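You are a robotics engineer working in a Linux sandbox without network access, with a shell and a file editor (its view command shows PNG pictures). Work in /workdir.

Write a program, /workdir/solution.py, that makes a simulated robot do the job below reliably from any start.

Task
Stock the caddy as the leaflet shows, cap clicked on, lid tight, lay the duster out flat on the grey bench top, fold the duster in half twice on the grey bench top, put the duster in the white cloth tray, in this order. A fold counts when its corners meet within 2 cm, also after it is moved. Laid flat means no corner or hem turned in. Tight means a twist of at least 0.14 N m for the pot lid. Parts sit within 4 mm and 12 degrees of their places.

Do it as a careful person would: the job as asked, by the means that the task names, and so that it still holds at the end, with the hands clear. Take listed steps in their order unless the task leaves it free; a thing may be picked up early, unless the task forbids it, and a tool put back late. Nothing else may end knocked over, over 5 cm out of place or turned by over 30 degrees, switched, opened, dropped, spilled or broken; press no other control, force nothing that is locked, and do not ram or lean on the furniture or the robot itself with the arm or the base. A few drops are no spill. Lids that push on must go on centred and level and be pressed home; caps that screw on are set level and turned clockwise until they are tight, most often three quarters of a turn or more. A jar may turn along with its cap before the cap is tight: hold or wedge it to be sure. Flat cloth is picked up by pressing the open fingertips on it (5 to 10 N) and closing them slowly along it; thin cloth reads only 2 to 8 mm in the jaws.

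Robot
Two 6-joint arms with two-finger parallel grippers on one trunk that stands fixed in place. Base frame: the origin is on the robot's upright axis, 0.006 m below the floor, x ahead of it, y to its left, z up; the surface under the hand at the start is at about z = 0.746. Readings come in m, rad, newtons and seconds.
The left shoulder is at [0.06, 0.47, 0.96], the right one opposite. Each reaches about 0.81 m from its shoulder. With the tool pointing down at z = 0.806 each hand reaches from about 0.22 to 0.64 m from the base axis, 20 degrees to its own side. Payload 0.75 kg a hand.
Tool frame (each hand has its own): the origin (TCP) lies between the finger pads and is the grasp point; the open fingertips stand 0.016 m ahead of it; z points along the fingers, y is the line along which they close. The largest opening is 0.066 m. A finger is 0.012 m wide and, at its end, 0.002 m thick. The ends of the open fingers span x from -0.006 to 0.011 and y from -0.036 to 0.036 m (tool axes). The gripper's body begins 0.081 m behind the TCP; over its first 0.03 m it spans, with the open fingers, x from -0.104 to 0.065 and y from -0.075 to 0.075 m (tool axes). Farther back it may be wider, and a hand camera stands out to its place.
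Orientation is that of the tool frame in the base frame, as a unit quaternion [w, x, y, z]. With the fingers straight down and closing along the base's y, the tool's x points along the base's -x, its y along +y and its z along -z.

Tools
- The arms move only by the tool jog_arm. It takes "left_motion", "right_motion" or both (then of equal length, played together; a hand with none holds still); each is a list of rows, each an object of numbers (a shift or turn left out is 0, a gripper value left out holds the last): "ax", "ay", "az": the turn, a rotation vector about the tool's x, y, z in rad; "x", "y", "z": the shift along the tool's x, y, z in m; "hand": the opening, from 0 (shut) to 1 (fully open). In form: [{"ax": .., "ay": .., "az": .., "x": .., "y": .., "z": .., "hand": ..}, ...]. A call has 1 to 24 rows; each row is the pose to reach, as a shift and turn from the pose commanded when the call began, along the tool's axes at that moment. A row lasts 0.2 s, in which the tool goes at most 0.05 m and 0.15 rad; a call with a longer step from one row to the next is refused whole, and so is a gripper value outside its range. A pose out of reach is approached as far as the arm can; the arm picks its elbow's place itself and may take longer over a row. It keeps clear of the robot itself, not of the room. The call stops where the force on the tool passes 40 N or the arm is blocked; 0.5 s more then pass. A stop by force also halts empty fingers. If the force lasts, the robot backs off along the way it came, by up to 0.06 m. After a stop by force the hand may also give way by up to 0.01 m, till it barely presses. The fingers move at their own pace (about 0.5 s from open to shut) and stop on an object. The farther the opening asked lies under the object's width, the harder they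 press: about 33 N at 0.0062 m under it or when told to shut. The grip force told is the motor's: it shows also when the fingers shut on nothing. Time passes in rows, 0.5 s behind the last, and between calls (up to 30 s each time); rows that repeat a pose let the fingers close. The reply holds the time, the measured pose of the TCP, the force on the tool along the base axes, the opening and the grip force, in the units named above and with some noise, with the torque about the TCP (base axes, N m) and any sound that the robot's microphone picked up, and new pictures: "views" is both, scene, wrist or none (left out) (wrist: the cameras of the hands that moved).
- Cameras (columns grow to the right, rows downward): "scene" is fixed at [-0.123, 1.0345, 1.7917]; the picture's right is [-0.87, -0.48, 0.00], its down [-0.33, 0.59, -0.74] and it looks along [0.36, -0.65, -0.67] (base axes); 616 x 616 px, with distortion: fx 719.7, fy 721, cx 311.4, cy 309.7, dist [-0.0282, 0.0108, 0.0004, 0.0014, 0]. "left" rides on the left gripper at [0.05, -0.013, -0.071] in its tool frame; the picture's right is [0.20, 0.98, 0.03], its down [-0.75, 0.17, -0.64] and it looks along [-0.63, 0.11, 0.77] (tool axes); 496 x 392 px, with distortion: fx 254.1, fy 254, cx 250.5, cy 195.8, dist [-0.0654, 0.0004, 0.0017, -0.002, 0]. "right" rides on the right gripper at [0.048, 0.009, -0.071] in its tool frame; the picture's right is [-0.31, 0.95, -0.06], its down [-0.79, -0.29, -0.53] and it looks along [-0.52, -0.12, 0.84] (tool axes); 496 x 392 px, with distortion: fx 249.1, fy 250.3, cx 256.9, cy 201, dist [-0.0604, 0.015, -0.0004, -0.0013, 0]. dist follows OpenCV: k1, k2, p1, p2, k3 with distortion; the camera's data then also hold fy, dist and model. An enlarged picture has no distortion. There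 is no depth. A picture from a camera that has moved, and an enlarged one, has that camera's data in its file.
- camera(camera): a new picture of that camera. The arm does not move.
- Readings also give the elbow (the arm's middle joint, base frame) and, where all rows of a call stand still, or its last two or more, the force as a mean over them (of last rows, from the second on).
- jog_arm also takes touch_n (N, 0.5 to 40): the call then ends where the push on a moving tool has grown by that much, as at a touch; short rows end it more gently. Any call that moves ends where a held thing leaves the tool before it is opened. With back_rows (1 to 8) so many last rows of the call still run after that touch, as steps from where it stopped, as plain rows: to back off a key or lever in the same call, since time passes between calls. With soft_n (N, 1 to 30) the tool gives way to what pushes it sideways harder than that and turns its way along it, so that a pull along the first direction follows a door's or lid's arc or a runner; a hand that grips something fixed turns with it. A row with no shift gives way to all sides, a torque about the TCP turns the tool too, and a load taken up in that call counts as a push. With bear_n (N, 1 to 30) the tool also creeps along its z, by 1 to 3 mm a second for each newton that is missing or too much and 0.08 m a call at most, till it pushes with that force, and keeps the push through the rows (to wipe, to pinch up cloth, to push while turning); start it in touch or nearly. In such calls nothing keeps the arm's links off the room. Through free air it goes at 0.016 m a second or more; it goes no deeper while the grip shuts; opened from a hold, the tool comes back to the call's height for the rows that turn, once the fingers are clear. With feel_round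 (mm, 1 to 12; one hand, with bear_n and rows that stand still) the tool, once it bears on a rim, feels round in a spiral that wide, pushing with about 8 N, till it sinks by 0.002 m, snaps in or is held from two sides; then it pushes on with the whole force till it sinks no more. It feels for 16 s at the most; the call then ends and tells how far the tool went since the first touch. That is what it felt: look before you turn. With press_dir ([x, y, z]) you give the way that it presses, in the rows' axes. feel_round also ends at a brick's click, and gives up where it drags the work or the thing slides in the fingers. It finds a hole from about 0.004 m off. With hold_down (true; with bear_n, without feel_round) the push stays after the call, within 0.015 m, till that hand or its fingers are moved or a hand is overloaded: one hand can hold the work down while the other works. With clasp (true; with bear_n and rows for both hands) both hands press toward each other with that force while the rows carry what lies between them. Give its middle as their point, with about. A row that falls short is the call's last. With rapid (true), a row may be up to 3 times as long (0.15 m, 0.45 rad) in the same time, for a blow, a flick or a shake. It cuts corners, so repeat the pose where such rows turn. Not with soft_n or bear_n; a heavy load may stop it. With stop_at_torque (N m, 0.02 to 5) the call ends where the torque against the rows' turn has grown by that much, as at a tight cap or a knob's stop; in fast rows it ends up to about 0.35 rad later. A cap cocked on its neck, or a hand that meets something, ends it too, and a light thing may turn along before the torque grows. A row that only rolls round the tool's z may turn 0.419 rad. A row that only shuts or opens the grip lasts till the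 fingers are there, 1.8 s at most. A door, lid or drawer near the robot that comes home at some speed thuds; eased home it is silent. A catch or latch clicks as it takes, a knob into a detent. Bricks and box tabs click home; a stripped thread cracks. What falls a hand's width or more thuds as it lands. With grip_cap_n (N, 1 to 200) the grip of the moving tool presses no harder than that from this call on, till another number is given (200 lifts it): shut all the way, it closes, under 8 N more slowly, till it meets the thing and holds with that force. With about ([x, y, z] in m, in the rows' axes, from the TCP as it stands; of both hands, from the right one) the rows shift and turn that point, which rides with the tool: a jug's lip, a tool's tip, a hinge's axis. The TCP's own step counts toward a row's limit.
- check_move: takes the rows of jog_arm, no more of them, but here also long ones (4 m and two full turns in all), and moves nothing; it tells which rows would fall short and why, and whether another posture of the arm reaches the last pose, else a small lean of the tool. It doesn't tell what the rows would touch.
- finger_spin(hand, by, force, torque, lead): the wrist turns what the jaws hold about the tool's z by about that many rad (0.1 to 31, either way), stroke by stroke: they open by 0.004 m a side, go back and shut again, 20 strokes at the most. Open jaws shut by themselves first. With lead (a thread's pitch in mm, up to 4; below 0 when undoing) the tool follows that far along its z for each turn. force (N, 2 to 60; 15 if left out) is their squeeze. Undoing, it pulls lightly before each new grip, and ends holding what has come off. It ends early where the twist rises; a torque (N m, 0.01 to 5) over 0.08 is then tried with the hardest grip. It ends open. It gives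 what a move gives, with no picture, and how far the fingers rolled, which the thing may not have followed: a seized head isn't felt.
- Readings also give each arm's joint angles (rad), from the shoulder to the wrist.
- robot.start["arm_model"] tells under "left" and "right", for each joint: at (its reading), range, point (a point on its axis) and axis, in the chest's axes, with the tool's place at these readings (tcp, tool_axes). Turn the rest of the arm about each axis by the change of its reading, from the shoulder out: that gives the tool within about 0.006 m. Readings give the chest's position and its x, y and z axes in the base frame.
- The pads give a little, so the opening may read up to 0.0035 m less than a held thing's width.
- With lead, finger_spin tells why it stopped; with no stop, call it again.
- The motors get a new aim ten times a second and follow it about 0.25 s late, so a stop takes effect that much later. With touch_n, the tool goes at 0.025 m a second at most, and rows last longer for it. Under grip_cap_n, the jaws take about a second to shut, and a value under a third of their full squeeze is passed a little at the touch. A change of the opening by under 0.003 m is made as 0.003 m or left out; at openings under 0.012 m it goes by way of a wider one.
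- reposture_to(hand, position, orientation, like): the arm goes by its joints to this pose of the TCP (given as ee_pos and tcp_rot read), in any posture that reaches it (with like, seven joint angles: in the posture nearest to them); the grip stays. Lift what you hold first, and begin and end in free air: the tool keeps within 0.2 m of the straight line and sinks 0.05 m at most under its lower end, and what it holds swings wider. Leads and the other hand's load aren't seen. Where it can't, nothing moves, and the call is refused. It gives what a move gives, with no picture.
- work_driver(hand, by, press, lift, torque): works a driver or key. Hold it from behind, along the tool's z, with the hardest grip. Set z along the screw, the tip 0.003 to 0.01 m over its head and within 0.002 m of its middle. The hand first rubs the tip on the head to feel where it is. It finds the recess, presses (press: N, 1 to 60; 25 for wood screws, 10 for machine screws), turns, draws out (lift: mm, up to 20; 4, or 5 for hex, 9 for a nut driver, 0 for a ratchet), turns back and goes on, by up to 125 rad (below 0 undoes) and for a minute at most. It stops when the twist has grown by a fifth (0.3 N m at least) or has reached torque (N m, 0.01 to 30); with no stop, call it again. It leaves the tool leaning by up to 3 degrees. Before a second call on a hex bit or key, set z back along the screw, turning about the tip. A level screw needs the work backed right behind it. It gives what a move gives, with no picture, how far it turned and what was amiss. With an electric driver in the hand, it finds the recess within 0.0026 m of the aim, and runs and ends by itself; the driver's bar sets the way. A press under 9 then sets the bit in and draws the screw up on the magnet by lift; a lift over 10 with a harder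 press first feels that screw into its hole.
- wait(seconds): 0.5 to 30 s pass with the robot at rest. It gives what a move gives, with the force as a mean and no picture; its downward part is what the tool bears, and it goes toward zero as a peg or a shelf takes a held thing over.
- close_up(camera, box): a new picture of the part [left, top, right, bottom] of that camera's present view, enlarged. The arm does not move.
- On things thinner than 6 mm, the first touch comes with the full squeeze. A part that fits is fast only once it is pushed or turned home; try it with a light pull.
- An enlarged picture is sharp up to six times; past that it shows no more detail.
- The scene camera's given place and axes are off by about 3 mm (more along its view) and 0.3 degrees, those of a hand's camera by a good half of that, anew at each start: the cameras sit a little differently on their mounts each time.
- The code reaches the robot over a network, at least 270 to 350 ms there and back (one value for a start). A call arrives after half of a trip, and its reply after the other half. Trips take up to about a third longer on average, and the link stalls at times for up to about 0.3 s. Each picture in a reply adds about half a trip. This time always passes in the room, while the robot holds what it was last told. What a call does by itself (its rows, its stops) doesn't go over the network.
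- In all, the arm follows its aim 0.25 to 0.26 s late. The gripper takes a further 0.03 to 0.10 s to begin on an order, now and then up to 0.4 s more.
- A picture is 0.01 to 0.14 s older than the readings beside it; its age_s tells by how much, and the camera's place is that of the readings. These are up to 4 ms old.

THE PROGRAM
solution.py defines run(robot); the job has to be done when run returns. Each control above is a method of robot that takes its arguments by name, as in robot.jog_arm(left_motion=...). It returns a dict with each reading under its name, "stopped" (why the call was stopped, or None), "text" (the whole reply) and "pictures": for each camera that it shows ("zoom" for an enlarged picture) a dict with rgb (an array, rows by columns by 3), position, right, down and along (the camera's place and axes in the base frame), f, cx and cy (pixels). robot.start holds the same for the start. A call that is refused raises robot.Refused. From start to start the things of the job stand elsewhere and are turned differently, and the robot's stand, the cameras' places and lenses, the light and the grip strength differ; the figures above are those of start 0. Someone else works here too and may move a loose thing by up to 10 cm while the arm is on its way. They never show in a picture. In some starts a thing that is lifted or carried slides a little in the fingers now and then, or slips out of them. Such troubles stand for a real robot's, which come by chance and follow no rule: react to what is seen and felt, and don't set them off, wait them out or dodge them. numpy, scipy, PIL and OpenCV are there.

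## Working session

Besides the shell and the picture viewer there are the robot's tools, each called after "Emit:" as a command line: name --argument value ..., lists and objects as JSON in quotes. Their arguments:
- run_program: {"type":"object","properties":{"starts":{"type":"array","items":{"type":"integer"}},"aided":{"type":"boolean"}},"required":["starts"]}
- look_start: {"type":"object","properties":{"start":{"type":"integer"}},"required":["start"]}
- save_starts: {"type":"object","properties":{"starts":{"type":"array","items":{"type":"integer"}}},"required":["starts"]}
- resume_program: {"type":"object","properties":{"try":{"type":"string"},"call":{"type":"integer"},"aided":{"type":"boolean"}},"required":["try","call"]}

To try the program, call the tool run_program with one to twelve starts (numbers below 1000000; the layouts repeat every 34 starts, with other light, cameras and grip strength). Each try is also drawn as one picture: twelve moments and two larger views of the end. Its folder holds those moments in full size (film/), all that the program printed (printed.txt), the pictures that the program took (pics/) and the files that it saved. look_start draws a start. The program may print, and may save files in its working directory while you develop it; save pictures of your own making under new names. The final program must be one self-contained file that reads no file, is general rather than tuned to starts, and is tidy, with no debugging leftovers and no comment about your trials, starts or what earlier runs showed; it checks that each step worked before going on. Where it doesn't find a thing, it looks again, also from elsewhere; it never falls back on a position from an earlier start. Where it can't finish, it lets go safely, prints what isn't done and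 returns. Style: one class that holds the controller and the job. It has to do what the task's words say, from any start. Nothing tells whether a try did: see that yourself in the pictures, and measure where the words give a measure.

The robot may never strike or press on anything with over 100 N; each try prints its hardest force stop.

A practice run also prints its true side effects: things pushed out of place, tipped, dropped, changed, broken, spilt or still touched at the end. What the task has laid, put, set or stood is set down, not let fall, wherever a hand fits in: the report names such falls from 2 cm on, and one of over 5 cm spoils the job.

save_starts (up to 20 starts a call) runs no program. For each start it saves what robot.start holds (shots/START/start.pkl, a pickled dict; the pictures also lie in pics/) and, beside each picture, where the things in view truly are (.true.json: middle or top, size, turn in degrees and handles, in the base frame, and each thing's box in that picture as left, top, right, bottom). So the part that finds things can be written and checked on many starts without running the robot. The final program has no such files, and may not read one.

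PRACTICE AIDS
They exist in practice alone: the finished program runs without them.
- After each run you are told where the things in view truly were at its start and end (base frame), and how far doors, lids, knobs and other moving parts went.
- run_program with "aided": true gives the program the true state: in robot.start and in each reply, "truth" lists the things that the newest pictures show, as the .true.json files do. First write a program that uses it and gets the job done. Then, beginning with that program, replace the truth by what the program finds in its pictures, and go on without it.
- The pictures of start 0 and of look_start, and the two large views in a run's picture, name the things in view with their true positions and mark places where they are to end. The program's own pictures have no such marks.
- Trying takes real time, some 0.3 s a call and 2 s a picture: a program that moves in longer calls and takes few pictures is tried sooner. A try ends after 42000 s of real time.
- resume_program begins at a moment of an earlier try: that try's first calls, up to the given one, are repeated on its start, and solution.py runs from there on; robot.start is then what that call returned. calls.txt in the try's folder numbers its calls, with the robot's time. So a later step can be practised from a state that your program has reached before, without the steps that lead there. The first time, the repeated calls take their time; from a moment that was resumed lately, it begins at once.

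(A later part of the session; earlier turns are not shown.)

View /workdir/tmp/o.png

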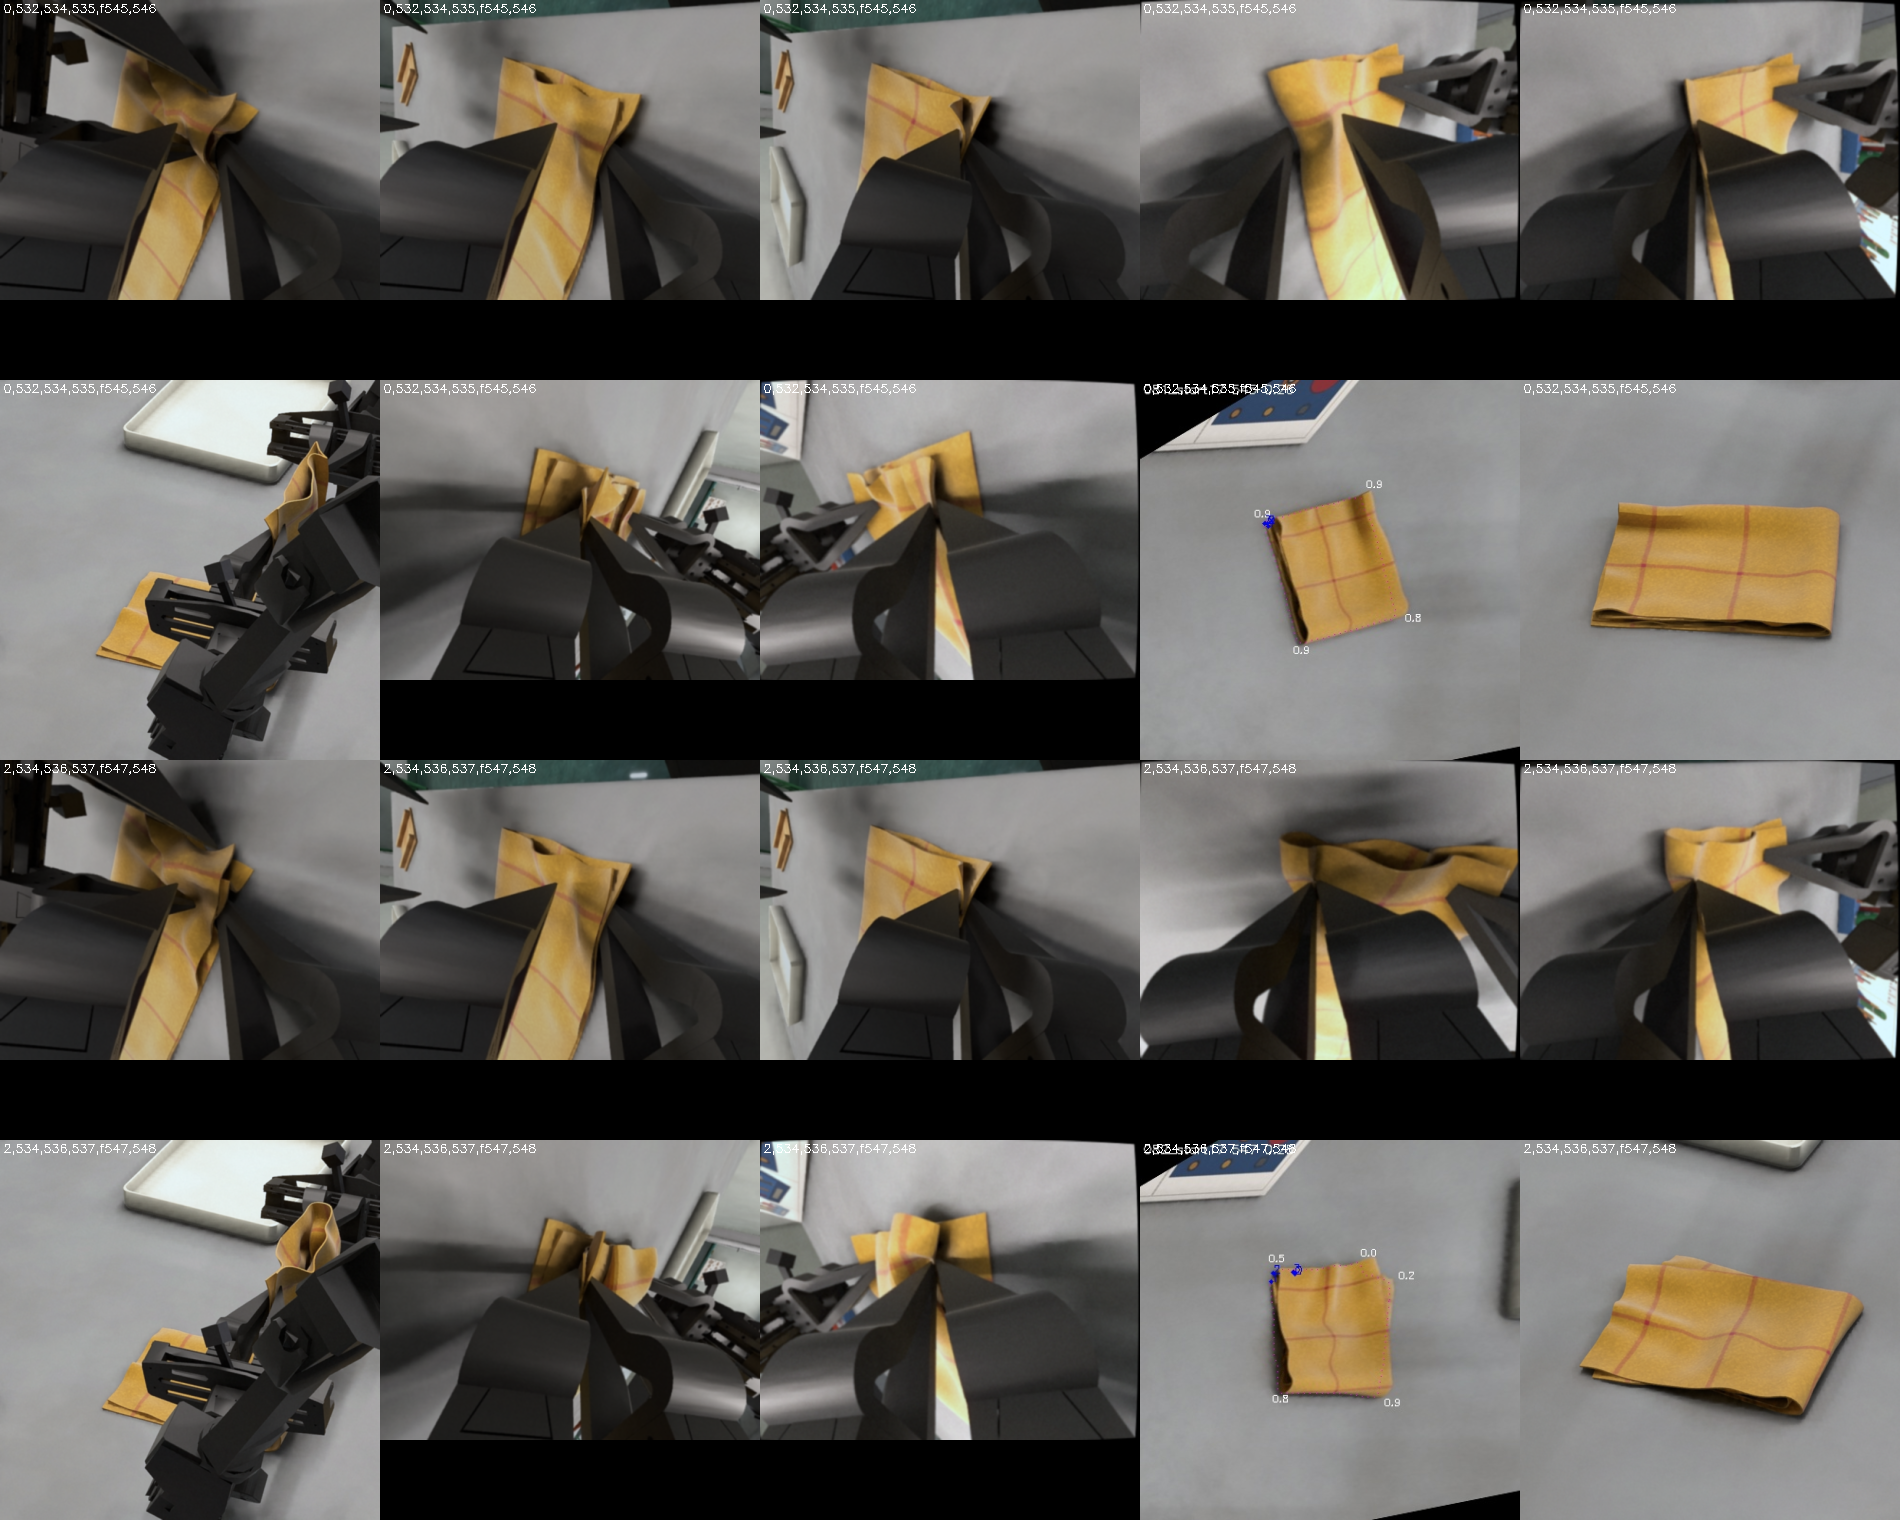

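```bash
cd /workdir && python dev/show.py ease look hidden outlook hover resting_posture arm_spine fit_pose rim_corners rim_box ring_depth even_ring check_seat refind_caddy move_caddy bench_margin extent nearer_hand | cut -c1-200; sed -n 1,200p tmp/b.py | head -30; grep -n 'track' -A12 tmp/w4.py | head -24
```

```text
    def ease(self, hand, tool, width, skip, load=None, rises=(0.02, 0.045, 0.075), least=0.0005):
        """How good a pose is that is reached from above: the more, the better; None if it won't do."""
        q = self.posture(hand, tool)
        if joint_room(q) < -0.07 or carry(tool, hand_points(width))[:, 2].min() < self.level - 0.003:
            return None
        way = [q] + [self.posture(hand, shifted(tool, rise * UP)) for rise in rises]
        room = min(map(joint_room, way))
        gap = min(self.clearance(hand, p, width, (*skip, "bench", "duster"), load) for p in way)
        if gap < least or room < -0.07 or np.abs(way[-1] - q).max() > 0.8:
            return None
        return (min(gap, 0.015) * 50 + min(room, 0.2) + 15 * min(room, 0.0) - 0.08 * (abs(q[3]) + abs(q[5]))
                - 2 * max(0.0, 0.95 - q[2]))
    def look(self, camera, points=None, margin=6):
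        """A new view of a camera: all of it, or enlarged on some points."""
        if points is None:
            picture = self.call("camera", camera=camera)["pictures"][camera]
        else:
            size = np.array(self.wide[camera]["rgb"].shape[1::-1])
            pixels = np.clip(self.wide_pixels(camera, points), 0, size)
            half = np.clip(np.ptp(pixels, axis=0) / 2 + margin, size / 12, size / 2 - 1)
            middle = np.clip((pixels.min(0) + pixels.max(0)) / 2, half, size - 1 - half)
            box = [int(value) for value in np.r_[middle - half, middle + half]]
            picture = self.call("close_up", camera=camera, box=box)["pictures"]["zoom"]
        grey = self.grey[camera, points is not None]
        if camera == "scene":
            return make_view(picture, self.scene_frame, grey)
        tool = camera_pose(picture) @ inverse(self.told_mount[camera])
        self.q[camera] = self.sharpen(camera, self.q[camera], tool)
        return make_view(picture, self.camera_frame(camera), grey)
    def hidden(self, hand, q, points):
        """The share of some points that an arm would hide from the scene camera."""
        spine = self.arm_spine(hand, q)
        gaps = segment_gap(spine[:, None, :3], self.scene_frame[:3, 3], np.asarray(points)[None])
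        return (gaps < spine[:, 3:]).any(0).mean()
    def outlook(self, hand, target, distance, yaw=0.0):
        """A posture from which a hand's camera sees a place as nearly from above as the arm allows, or None."""
        way = bearing(target - SHOULDER[hand])
        for lean in np.arange(0, 1.3, 0.1):
            q = self.posture(hand, self.viewing_pose(hand, target, pointing_down(way + yaw, lean, way),
                                                     distance * (1 + 0.4 * lean)))
            if joint_room(q) > 0.05 and self.clearance(hand, q) > 0.03:
                return q
        return None
    def hover(self, hand, target, distance, yaw=0.0):
        q = self.outlook(hand, target, distance, yaw)
        if q is not None:
            self.travel(hand, q, OPENING)
        return q is not None
    def resting_posture(self, hand, points=None, away_from=None):
        """A raised posture near the present one that hides little and leaves room for the other arm."""
        options = []
        for inward, reach in itertools.product(np.arange(-1.75, 0.6, 0.25), (0.22, 0.34, 0.46)):
            way = SENSE[hand] * inward
            q = backward(hand, pose(pointing_down(way), SHOULDER[hand] + reach * heading(way) + 0.11 * UP))
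            cost = 0.02 * np.abs(q - self.q[hand])[:3].sum()
            if points is not None:
                cost += self.hidden(hand, q, points)
            if away_from is not None:
                spine = self.arm_spine(hand, q)
                cost += 20 * max(0.0, 0.2 - (length(spine[:, None, :3] - away_from).min(1) - spine[:, 3]).min())
            options.append((cost, q))
        return min(options, key=lambda option: option[0])[1]
    def arm_spine(self, hand, q):
        """Points along an arm, with the radius that it has there."""
        elbow, tool = arm_frames(hand, q + self.zero[hand])
        wrist, body = carry(tool, [[0, 0, -HAND_LENGTH], [-0.02, 0, -0.1]])
        links = [(SHOULDER[hand] - 0.12 * UP, elbow, 0.06), (elbow, wrist, 0.055), (wrist, body, 0.09),
                 (body, tool[:3, 3], 0.045)]
        return np.vstack([np.c_[np.linspace(a, b, 7), np.full(7, radius)] for a, b, radius in links])
def fit_pose(views, outline, start, spread, reaches, pivot=(0.0, 0.0, 0.0), noise=0.001):
    """Fit a thing's pose to its edges in some views.

    spread tells how far the pose may be from start: three turns about the pivot
    and three shifts, in the thing's own axes.  Gives the pose, for each view the
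    share of the outline that was found, and the information matrix.
    """
    six, spread = np.zeros(6), np.maximum(spread, 1e-6)
    to_pivot = pose(np.eye(3), pivot)
    frame, shares, information = start, [0.0] * len(views), np.eye(6)
    for reach in reaches:
        traces = []
        for index, view in enumerate(views):
            edges = outline(carry(inverse(frame), view["eye"]))
            if edges:
                traces.append((index, view, *trace_edges(view, frame, edges, reach)))
        for _ in range(4):
            information, pull = np.diag(spread ** -2.0), -six / spread ** 2
            for index, view, local, planes, weight in traces:
                error = ((carry(frame, local) - view["eye"]) * planes).sum(1)
                pixel = length(frame[:3, 3] - view["eye"]) / view["lens"][0, 0]
                shares[index] = np.mean((weight > 0.3) & (np.abs(error) < 0.0005 + 0.7 * pixel))
                weight = weight / (1 + (error / (0.3 * reach + 0.3 * pixel)) ** 2) ** 2 / noise ** 2
                normals = planes @ frame[:3, :3]
                rates = np.hstack([np.cross(local - pivot, normals), normals])
                information += rates.T @ (rates * weight[:, None])
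                pull -= rates.T @ (weight * error)
            six = six + np.linalg.solve(information, pull)
            frame = start @ to_pivot @ nudge(six) @ inverse(to_pivot)
    return frame, np.array(shares), information
def rim_corners(rim):
    """The corners of a cloth's rim: tip, the ways of the rim before and after it, how square it is."""
    def spot(offset):
        return np.roll(rim, -offset, 0)

    def opening(before, after):
        return np.arctan2(np.cross(after, before)[:, 2], (after * before).sum(1)) % (2 * np.pi)

    sharp = opening(spot(-9) - rim, spot(9) - rim) + opening(spot(-20) - rim, spot(20) - rim)
    before, after = unit(spot(-32) - spot(-4)), unit(spot(32) - spot(4))
    crooked = np.max([length(np.cross(spot(way * offset) - spot(way * 4), side))
                      for way, side in ((-1, before), (1, after)) for offset in range(0, 32, 4)], 0)
    square = np.exp(-((opening(before, after) - np.pi / 2) / 0.35) ** 2 - (crooked / 0.007) ** 2)
    tips = np.flatnonzero((sharp == ndimage.minimum_filter1d(sharp, 25, mode="wrap")) & (sharp < 5.2))
    return [(rim[i], before[i], after[i], square[i]) for i in tips]
def rim_box(rim):
    """The four-sided figure whose sides run along most of a rim, anticlockwise, a long side first."""
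    box = np.c_[cv2.boxPoints(cv2.minAreaRect(rim[:, :2].astype(np.float32))), np.full(4, rim[0, 2])]
    box = box[::1 if ring_area(box) > 0 else -1]
    nearest = segment_gap(rim[:, None], box, np.roll(box, -1, 0)).argmin(1)
    lines = []
    for side in range(4):
        points = np.vstack([rim[nearest == side], box[side], box[(side + 1) % 4]])
        dx, dy, x, y = cv2.fitLine(1000 * points[:, :2].astype(np.float32), cv2.DIST_HUBER, 0, 0.01, 0.001).ravel()
        lines.append([dy, -dx, (dx * y - dy * x) / 1000])
    meets = np.cross(np.roll(lines, 1, 0), lines)
    box[:, :2] = meets[:, :2] / meets[:, 2:]
    return np.roll(box, int(length(box[1] - box[0]) < length(box[2] - box[1])), 0)
def ring_depth(ring, points):
    """How far points lie inside a closed line."""
    return np.array([cv2.pointPolygonTest(ring[:, :2].astype(np.float32), point[:2].tolist(), True) for point in points])
def even_ring(ring, step=0.002):
    """A closed line, anticlockwise and with its points at even steps."""
    ring = np.vstack([ring, ring[:1]])[::1 if ring_area(ring) > 0 else -1]
    run = np.r_[0, np.cumsum(length(np.diff(ring, axis=0)))]
    return np.stack([np.interp(np.arange(0, run[-1], step), run, column) for column in ring.T], -1)
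    def check_seat(self, hand, name):
        """Look whether a part that the hand has let go of sits in its place."""
        view = self.look(hand, self.extent(name, margin=0.02))
        guess = self.seat(name) @ pose(about_z(bearing((inverse(self.seat(name)) @ self.place[name])[:, 0])), 0)
        score, frame = polish([view], outline_of(name, True), guess, [0.03, 0.03, 0.2 * (name in BARS), 0.001, 0.001, 0.002], 0 * UP)
        self.note('seat', name, score, (frame - guess)[:3, 3] * 1000, np.degrees(np.arccos(frame[2, 2])), self.miss(name, guess))  #D
        self.draw(view, outline_of(name), frame, 'seat_' + name)  #D
        self.place[name] = self.seat(name)
        if score < 0.17:
            self.seated.remove(name)
            self.lost[name] = self.lost["caddy"] = self.place.pop(name)[:3, 3]
            raise RuntimeError(f"the {name} didn't stay in its place")
    def refind_caddy(self):
        """Look for the caddy again; gives how far it has moved."""
        before = self.caddy_corners()
        for margin in (0.08, 0.02, 0.16):
            self.park(np.vstack([before, self.caddy_corners(margin=margin)]))
            found = self.search_caddy()
            if found:
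                self.move_caddy(found[0])
                view = self.look("scene", self.caddy_corners(margin=0.015))
                self.move_caddy(fit_pose([view], caddy_outline, self.place["caddy"], [0, 0, 0.05, 0.01, 0.01, 0],
                                         (0.008, 0.004, 0.002, 0.001))[0])
                return length(self.caddy_corners() - before).max()
        raise RuntimeError("the caddy was not found")
    def move_caddy(self, frame):
        self.place["caddy"] = pose(about_z(bearing(frame[:, 0])), flat(frame[:3, 3]) + self.level * UP)
        for name in self.seated:
            self.place[name] = self.seat(name)
    def bench_margin(self, spots):
        """How far places lie inside the bench's edges."""
        x, y, _ = np.moveaxis(carry(inverse(self.bench), spots), -1, 0)
        return np.minimum(-outside_box(x, y, BENCH_SIZE) - 0.01, spots[..., 0] - PLATFORM_EDGE - 0.04)
    def extent(self, name, frame=None, margin=0.0):
        """The corners of a box round a thing."""
        frame = self.place[name] if frame is None else frame
        if name == "leaflet":
            return carry(frame, box_corners((LEAFLET_WIDTH + 2 * margin, 0.146 + 2 * margin, 0.27)) + [0, 0.073, 0])
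        size = BOXES[name] if name in BOXES else (2 * RADIUS[name], 2 * RADIUS[name], HEIGHT[name])
        return carry(frame, box_corners(np.array(size) + [2 * margin, 2 * margin, 0]))
    def nearer_hand(self, place):
        return min(HANDS, key=lambda hand: length(place - SHOULDER[hand]))
from lay import *
T=[]
for s in range(34):
    j=layout(s)
    im=np.full((220,330,3),255,np.uint8);P=lambda p:np.c_[165-np.atleast_2d(p)[:,1]*240,235-np.atleast_2d(p)[:,0]*240].astype(np.int32)
    def D(F,size,col,t=1): cv2.polylines(im,[P(carry(F,box_corners(size)[:4]))],True,col,t)
    if j.bench is not None: D(j.bench,(*BENCH_SIZE,0),(150,150,150))
    if 'caddy' in j.place and j.bench is not None:
        D(j.place['caddy'],CADDY_SIZE,(255,200,150))
        j.tow_caddy=lambda nm,sh,*a:j.move_caddy(shifted(j.place["caddy"],sh));j.clear_site();D(j.place['caddy'],CADDY_SIZE,(255,0,0));D(j.site,DUSTER_SIZE,(0,180,255))
    for n,c in(('tray',(0,0,0)),('rest',(0,90,160))):
        if n in j.place: D(j.place[n],BOXES[n],c)
    if 'leaflet' in j.place: D(j.place['leaflet'],(.42,.004,0),(0,150,0),2)
    for h in HANDS: cv2.circle(im,tuple(P(SHOULDER[h])[0]),int(.57*240),(200,200,255))
    cv2.putText(im,str(s),(3,15),0,.5,(0,0,0));T.append(im)
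T+=[T[0]*0]*2;cv2.imwrite('/workdir/tmp/o.png',np.vstack([np.hstack(T[i:i+6]) for i in range(0,36,6)]))
2:def track(self, rim, frame):
3-    local = carry(inverse(frame), rim) + 0.002 * UP
4-    behind = local[:, 0] < -0.02
5-    edges = [(local[behind], unit(np.roll(local, -3, 0) - np.roll(local, 3, 0))[behind], "cloth")]
6-    view = self.look("scene", carry(frame, 1.3 * local))
7-    moved = fit_pose([view], lambda eye: edges, frame, [0, 0, 0.02, 0.008, 0.008, 0], (0.016, 0.01, 0.006))[0]
8-    self.draw(view, lambda eye: edges, moved, 'cloth'); self.note('cloth moved', six_of(inverse(frame) @ moved)[2:5] * 1000, self.own())
9-    return moved
10-def smooth(self, corner, outward):
11-    stances = self.either_stance(corner - V.get("a", 0.054) * outward, outward, [pose(np.eye(3), 0.025 * outward)])
12-    ways, widths = dict.fromkeys(stances, outward), np.r_[0, np.linspace(0, V.get("W", 0.044), 8)]
13-    self.hover_over(self.raised(stances, 0.07, ways, -0.018), 0.0)
14-    self.sweep([self.raised(stances, V.get("h", 0.014), ways, -0.018)], 0.015)
--
38:    M=track(j,rim,F)@inverse(F);M=np.eye(4)
39-    le=pose(turn(.3*np.cross(UP,o2))@about_z(-np.pi/2)@swing(l[:3,2],-UP)@l[:3,:3],C(-1,1)-R@[-.008,.005,0]-w*o2+.012*UP)
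40-    re=C(-1,-1)+.02*R[:,0]-fin*out+.014*UP
41-    def arc(a):
42-        t=(1-np.cos(a))/2;up=.09*np.sin(a)*UP
43-        return {'left':shifted(between(l,le,t),up),'right':pose(Rr(a/np.pi),rs[:3,3]+t*(re-rs[:3,3])+up)}
44-    A=np.linspace(.25,np.pi,12)
45-    j.sweep([arc(a) for a in A[:6]],.014);j.snap('mid',F[:3,3],(.3,.2,.1))
46-    j.sweep([arc(a) for a in A[6:]],.014);j.snap('down',F[:3,3]-.1*EX,(.2,.2,.02))
47-    j.play({h:[j.aim[h]]*3 for h in HANDS},dict.fromkeys(HANDS,.02));ends=arc(np.pi);ways={'left':o2,'right':out}
```

```bash
cd /workdir && grep -v ' aim \|MARK' runs/062_start17/notes.txt | cut -c1-200; ls runs/062_start17/ | head -30; grep -l 'state_462' tmp/*.py | xargs ls -lt | head -3; python - <<'E'
import pickle,numpy as np
s=pickle.load(open('/workdir/runs/062_start17/state_488_fold1.pkl','rb'));print(s['site'].round(3))
E
```

```text
VARIANT o2=.0,s2=0.
[465 894.0] cloth area 0.97 sides [352. 269. 351. 270.] dent 11 | (0.98, 10) [[273, 161, 4], [278, -187, 2], [549, -181, 0], [539, 171, 0]] 
[465 894.0] hem 4.0349 -1.0 [0.28 0.15] 0.4355 [ 0.29 -0.19] 0.7814 [True, True]
[473 912.1] pinch left 0.036 4.5 0.0021 [ 1.8 -3.1 -3.6] [-0.48 -1.66  3.92] [312.35 120.19] lean 0.0
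[473 912.1] pinch right 0.036 4.5 0.0023 [ 2.2  3.9 -3.5] [-0.23  1.48  3.36] [ 320.47 -148.63] lean 0.0
[474 912.1]    SNAP pinched [[309, 124, 0], [307, -157, 3], [548, -182, 0], [537, 172, 0]] [0.0021, 0.0023] [3, 3]
[478 921.1]    span 0.2894 [ 7.2 -5.9  1.1] [ 6.4  4.5 -0.3]
[479 921.1]    SNAP hanging [[470, 139, 293], [458, -145, 285], [464, -178, 52], [476, 171, 59]] [0.0021, 0.0023] [298, 297]
[482 929.3] cloth hem [0.49] [ 641.56  171.28  640.92 -182.72  368.92 -182.23  369.56  171.77] [[532, 136, 83], [517, -141, 76], [364, -179, 0], [368, 171, 1]]
[483 929.3]  SNAP 
[484 929.3]  SNAP 
[486 936.0]    SNAP down [[397, 143, 1], [383, -158, 4], [364, -179, 0], [371, 173, 1]] [0.0021, 0.0023] [4, 4]
[492 950.2] cloth area 0.492 sides [356. 134. 358. 134.] dent 4 | (0.51, 17) [[369, 167, 4], [357, -185, 6], [347, -186, 0], [360, 169, 1]] ('GAP', [9, 11, 352, 355, 353, 354])
[498 964.0] pinch right 0.066 11.0 0.0029 [4.3 5.  7.3] [2.93 0.64 4.78] [429.1  -18.43] lean 0.28
[499 964.0]    SNAP pinched [[352, 125, 4], [356, -156, 6], [350, -168, 0], [356, 143, 1]] [0.0657, 0.0029] [312, 4]
[502 970.3]    SNAP over [[350, 105, 38], [362, 105, 38], [377, 118, 8], [378, 125, 8]] [0.0657, 0.0029] [312, 187]
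[504 976.4]    SNAP laid [[317, 3, 0], [332, -10, 0], [348, 37, 0], [342, 38, 2]] [0.0657, 0.0029] [312, 10]
[509 984.7] cloth area 0.256 sides [204. 130. 174. 147.] dent 32 | (0.27, 27) [[316, 4, 0], [332, -9, 0], [348, 38, 0], [343, 39, 2]] ('GAP', [44, 49, 20, 5, 46, 49])
[510 984.7]    SNAP end [[316, 4, 0], [332, -9, 0], [348, 38, 0], [343, 39, 2]] [0.0657, 0.0657] [312, 294]
calls.txt
film
film.png
fit_465_cloth.jpg
fit_468_006_aim.jpg
fit_469_007_aim.jpg
fit_482_008_cloth.jpg
fit_492_cloth.jpg
fit_494_011_aim.jpg
fit_509_cloth.jpg
log.pkl
notes.txt
pics
printed.txt
solution.py
state_488_fold1.pkl
state_510_fold2.pkl
-rw-r--r-- 1 agent agent  238 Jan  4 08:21 tmp/w2.py
-rw-r--r-- 1 agent agent  377 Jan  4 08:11 tmp/w1.py
-rw-r--r-- 1 agent agent 1156 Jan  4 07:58 tmp/z2.py
[[ 1.    -0.     0.     0.425]
 [ 0.     1.     0.    -0.005]
 [ 0.     0.     1.     0.732]
 [ 0.     0.     0.     1.   ]]
```

```bash
cd /workdir && python - <<'E'
import re
s=open('runs/062_start17/solution.py').read()
for n in ('fold_lengthwise','hang'):
    m=re.search(r'    def '+n+r'\(.*?(?=\n    (def|@|#))',s,re.S);print(m.group(0))
print(s[s.rindex('def experiment')-200:])
E
python dev/show.py trace_edges | head -50
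```

```text
    def fold_lengthwise(self):
        """Hang the duster by its near hem, lay its far half down the other way up, and the near half back over it."""
        rim = self.see_duster()
        grips = self.hem_grips(rim)
        if not grips:
            raise RuntimeError("the duster's corners are out of reach")
        span, side = self.hang(rim, *grips), grips[2]
        self.sweep([self.hem_poses(self.site, span, *stop) for stop in [
            (0.0, 0.28, 1, -0.15), (0.06, 0.225, 1, -0.15), (0.14, 0.16, 1, -0.1), (0.22, 0.09, 1, -0.1)]], 0.016)
        rim = even_ring(box_corners(DUSTER_SIZE)[3::-1]) + 0.002 * UP
        lying = side * rim[:, 0] > 0.04
        edges = [(rim[lying], unit(np.roll(rim, -1, 0) - np.roll(rim, 1, 0))[lying], "cloth")]
        site = shifted(self.site, -0.05 * side * self.site[:3, 0])
        views = [self.look("scene", carry(site, 1.3 * rim))]
        site, shares, _ = fit_pose(views, lambda eye: edges, site, [0, 0, 0.05, 0.02, 0.015, 0], (0.04, 0.025, 0.012, 0.006))
        self.draw(views[0], lambda eye: edges, site, 'cloth'); self.note('cloth hem', shares, carry(site, box_corners(DUSTER_SIZE)[:4])[:, :2].ravel() * 1000, self.own())  #D
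        for hand in HANDS: self.look(hand); self.note(' SNAP ')  #D
        self.lay_hem(site, span, [(0.16, 0.11, 1), (0.1, 0.1, 1), (0.06, 0.08, 0.85, 0.18)])
        self.place["duster"] = shifted(site, side * DUSTER_SIZE[0] / 4 * site[:3, 0])

    def hang(self, rim, stances, outward, side):
        """Lift the duster by two corners and stretch the hem between them; gives the span of the hands."""
        self.hem, ways = (stances, outward, side), {hand: V.get("ov", 1.5) * way for hand, way in outward.items()}
        self.pinch(self.raised(self.take_aim(stances, rim), 0.0, ways, -0.018), 0.036, V.get("fh", 4.5), ways)
        self.snap('pinched', self.place["duster"][:3, 3], (0.2, 0.36, 0.02))  #D
        span, reached = max(self.span() - 0.02, 0.2), 0.0
        self.place["duster"] = self.site
        self.sweep([self.raised(stances, 0.08, outward, -0.04), self.hem_poses(self.site, span, 0.16, 0.3, 1, -0.15)], 0.025)
        while span < 0.4 and self.span() > reached + 0.009:
            self.check_hold(HANDS)
            span, reached = span + 0.018, self.span()
            self.sweep([self.hem_poses(self.site, span, 0.16, 0.3, 1, -0.15)])
        self.note('   span', self.span(), self.force('left'), self.force('right'))  #D
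        self.snap('hanging', self.site[:3, 3], (0.2, 0.4, 0.32))  #D
        return self.span()

in HANDS: j.q[h] = j.read_joints(h)
    j.aim = [e for e in pickle.load(open(f'/workdir/runs/{run}/log.pkl', 'rb')) if e['n'] == n + 1][0]['aim']

STATE='/workdir/runs/042_start17/state_462_flat.pkl'
def experiment(j):
    V.update(next_variant())
    j.fold_lengthwise();j.mark('fold1');j.fold_across();j.see_duster();j.snap('end',j.place['duster'][:3,3],(.2,.2,.02));j.mark('fold2')

def trace_edges(view, frame, edges, reach):
    """Look across each model edge for the true one.

    Gives the model points, the normals of the planes through the eye and the
    edges found, and a weight that is 0 where nothing was found.
    """
    local = np.vstack([edge[0] for edge in edges])
    colours = np.concatenate([[edge[2]] * len(edge[0]) for edge in edges])
    points = carry(frame, local)
    pixels = project(view, points)
    along = unit(project(view, points + 1e-4 * np.vstack([edge[1] for edge in edges]) @ frame[:3, :3].T) - pixels)
    outward = np.stack([-along[:, 1], along[:, 0]], -1)
    span = max(2.5, reach * view["lens"][0, 0] / np.median(length(points - view["eye"])))
    step = max(0.5, span / 30)
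    gap = max(1, round(2.0 / step))
    count = int(span / step)
    offsets = np.arange(-count - gap, count + gap + 1) * step
    across = pixels[:, None] + offsets[:, None] * outward[:, None]
    slope = length(np.gradient(sample(view["image"], across), axis=1))[:, gap:-gap] / min(step, 1.0)
    score = np.sqrt(slope)
    for colour in set(colours) - {"any", "slate"}:
        share = sample(tint(view, colour), across[colours == colour])
        score[colours == colour] *= ramp(share[:, :-2 * gap] - share[:, 2 * gap:], 0.03, 0.5)
    offsets = offsets[gap:-gap]
    best = (score * (1 - 0.4 * (offsets / span) ** 2)).argmax(1)
    rows = np.arange(len(best))
    near = slope * (np.abs(offsets - offsets[best][:, None]) <= max(2.5, step))
    near = np.maximum(near - 0.6 * near.max(1, keepdims=True), 1e-12)
    found = pixels + outward * ((near * offsets).sum(1) / near.sum(1))[:, None]
    weight = ramp(score[rows, best], 0.08, 0.16) * in_picture(view, found, 4)
    planes = unit(np.cross(sight_lines(view, found), sight_lines(view, found + along)))
    return local, planes, weight
```

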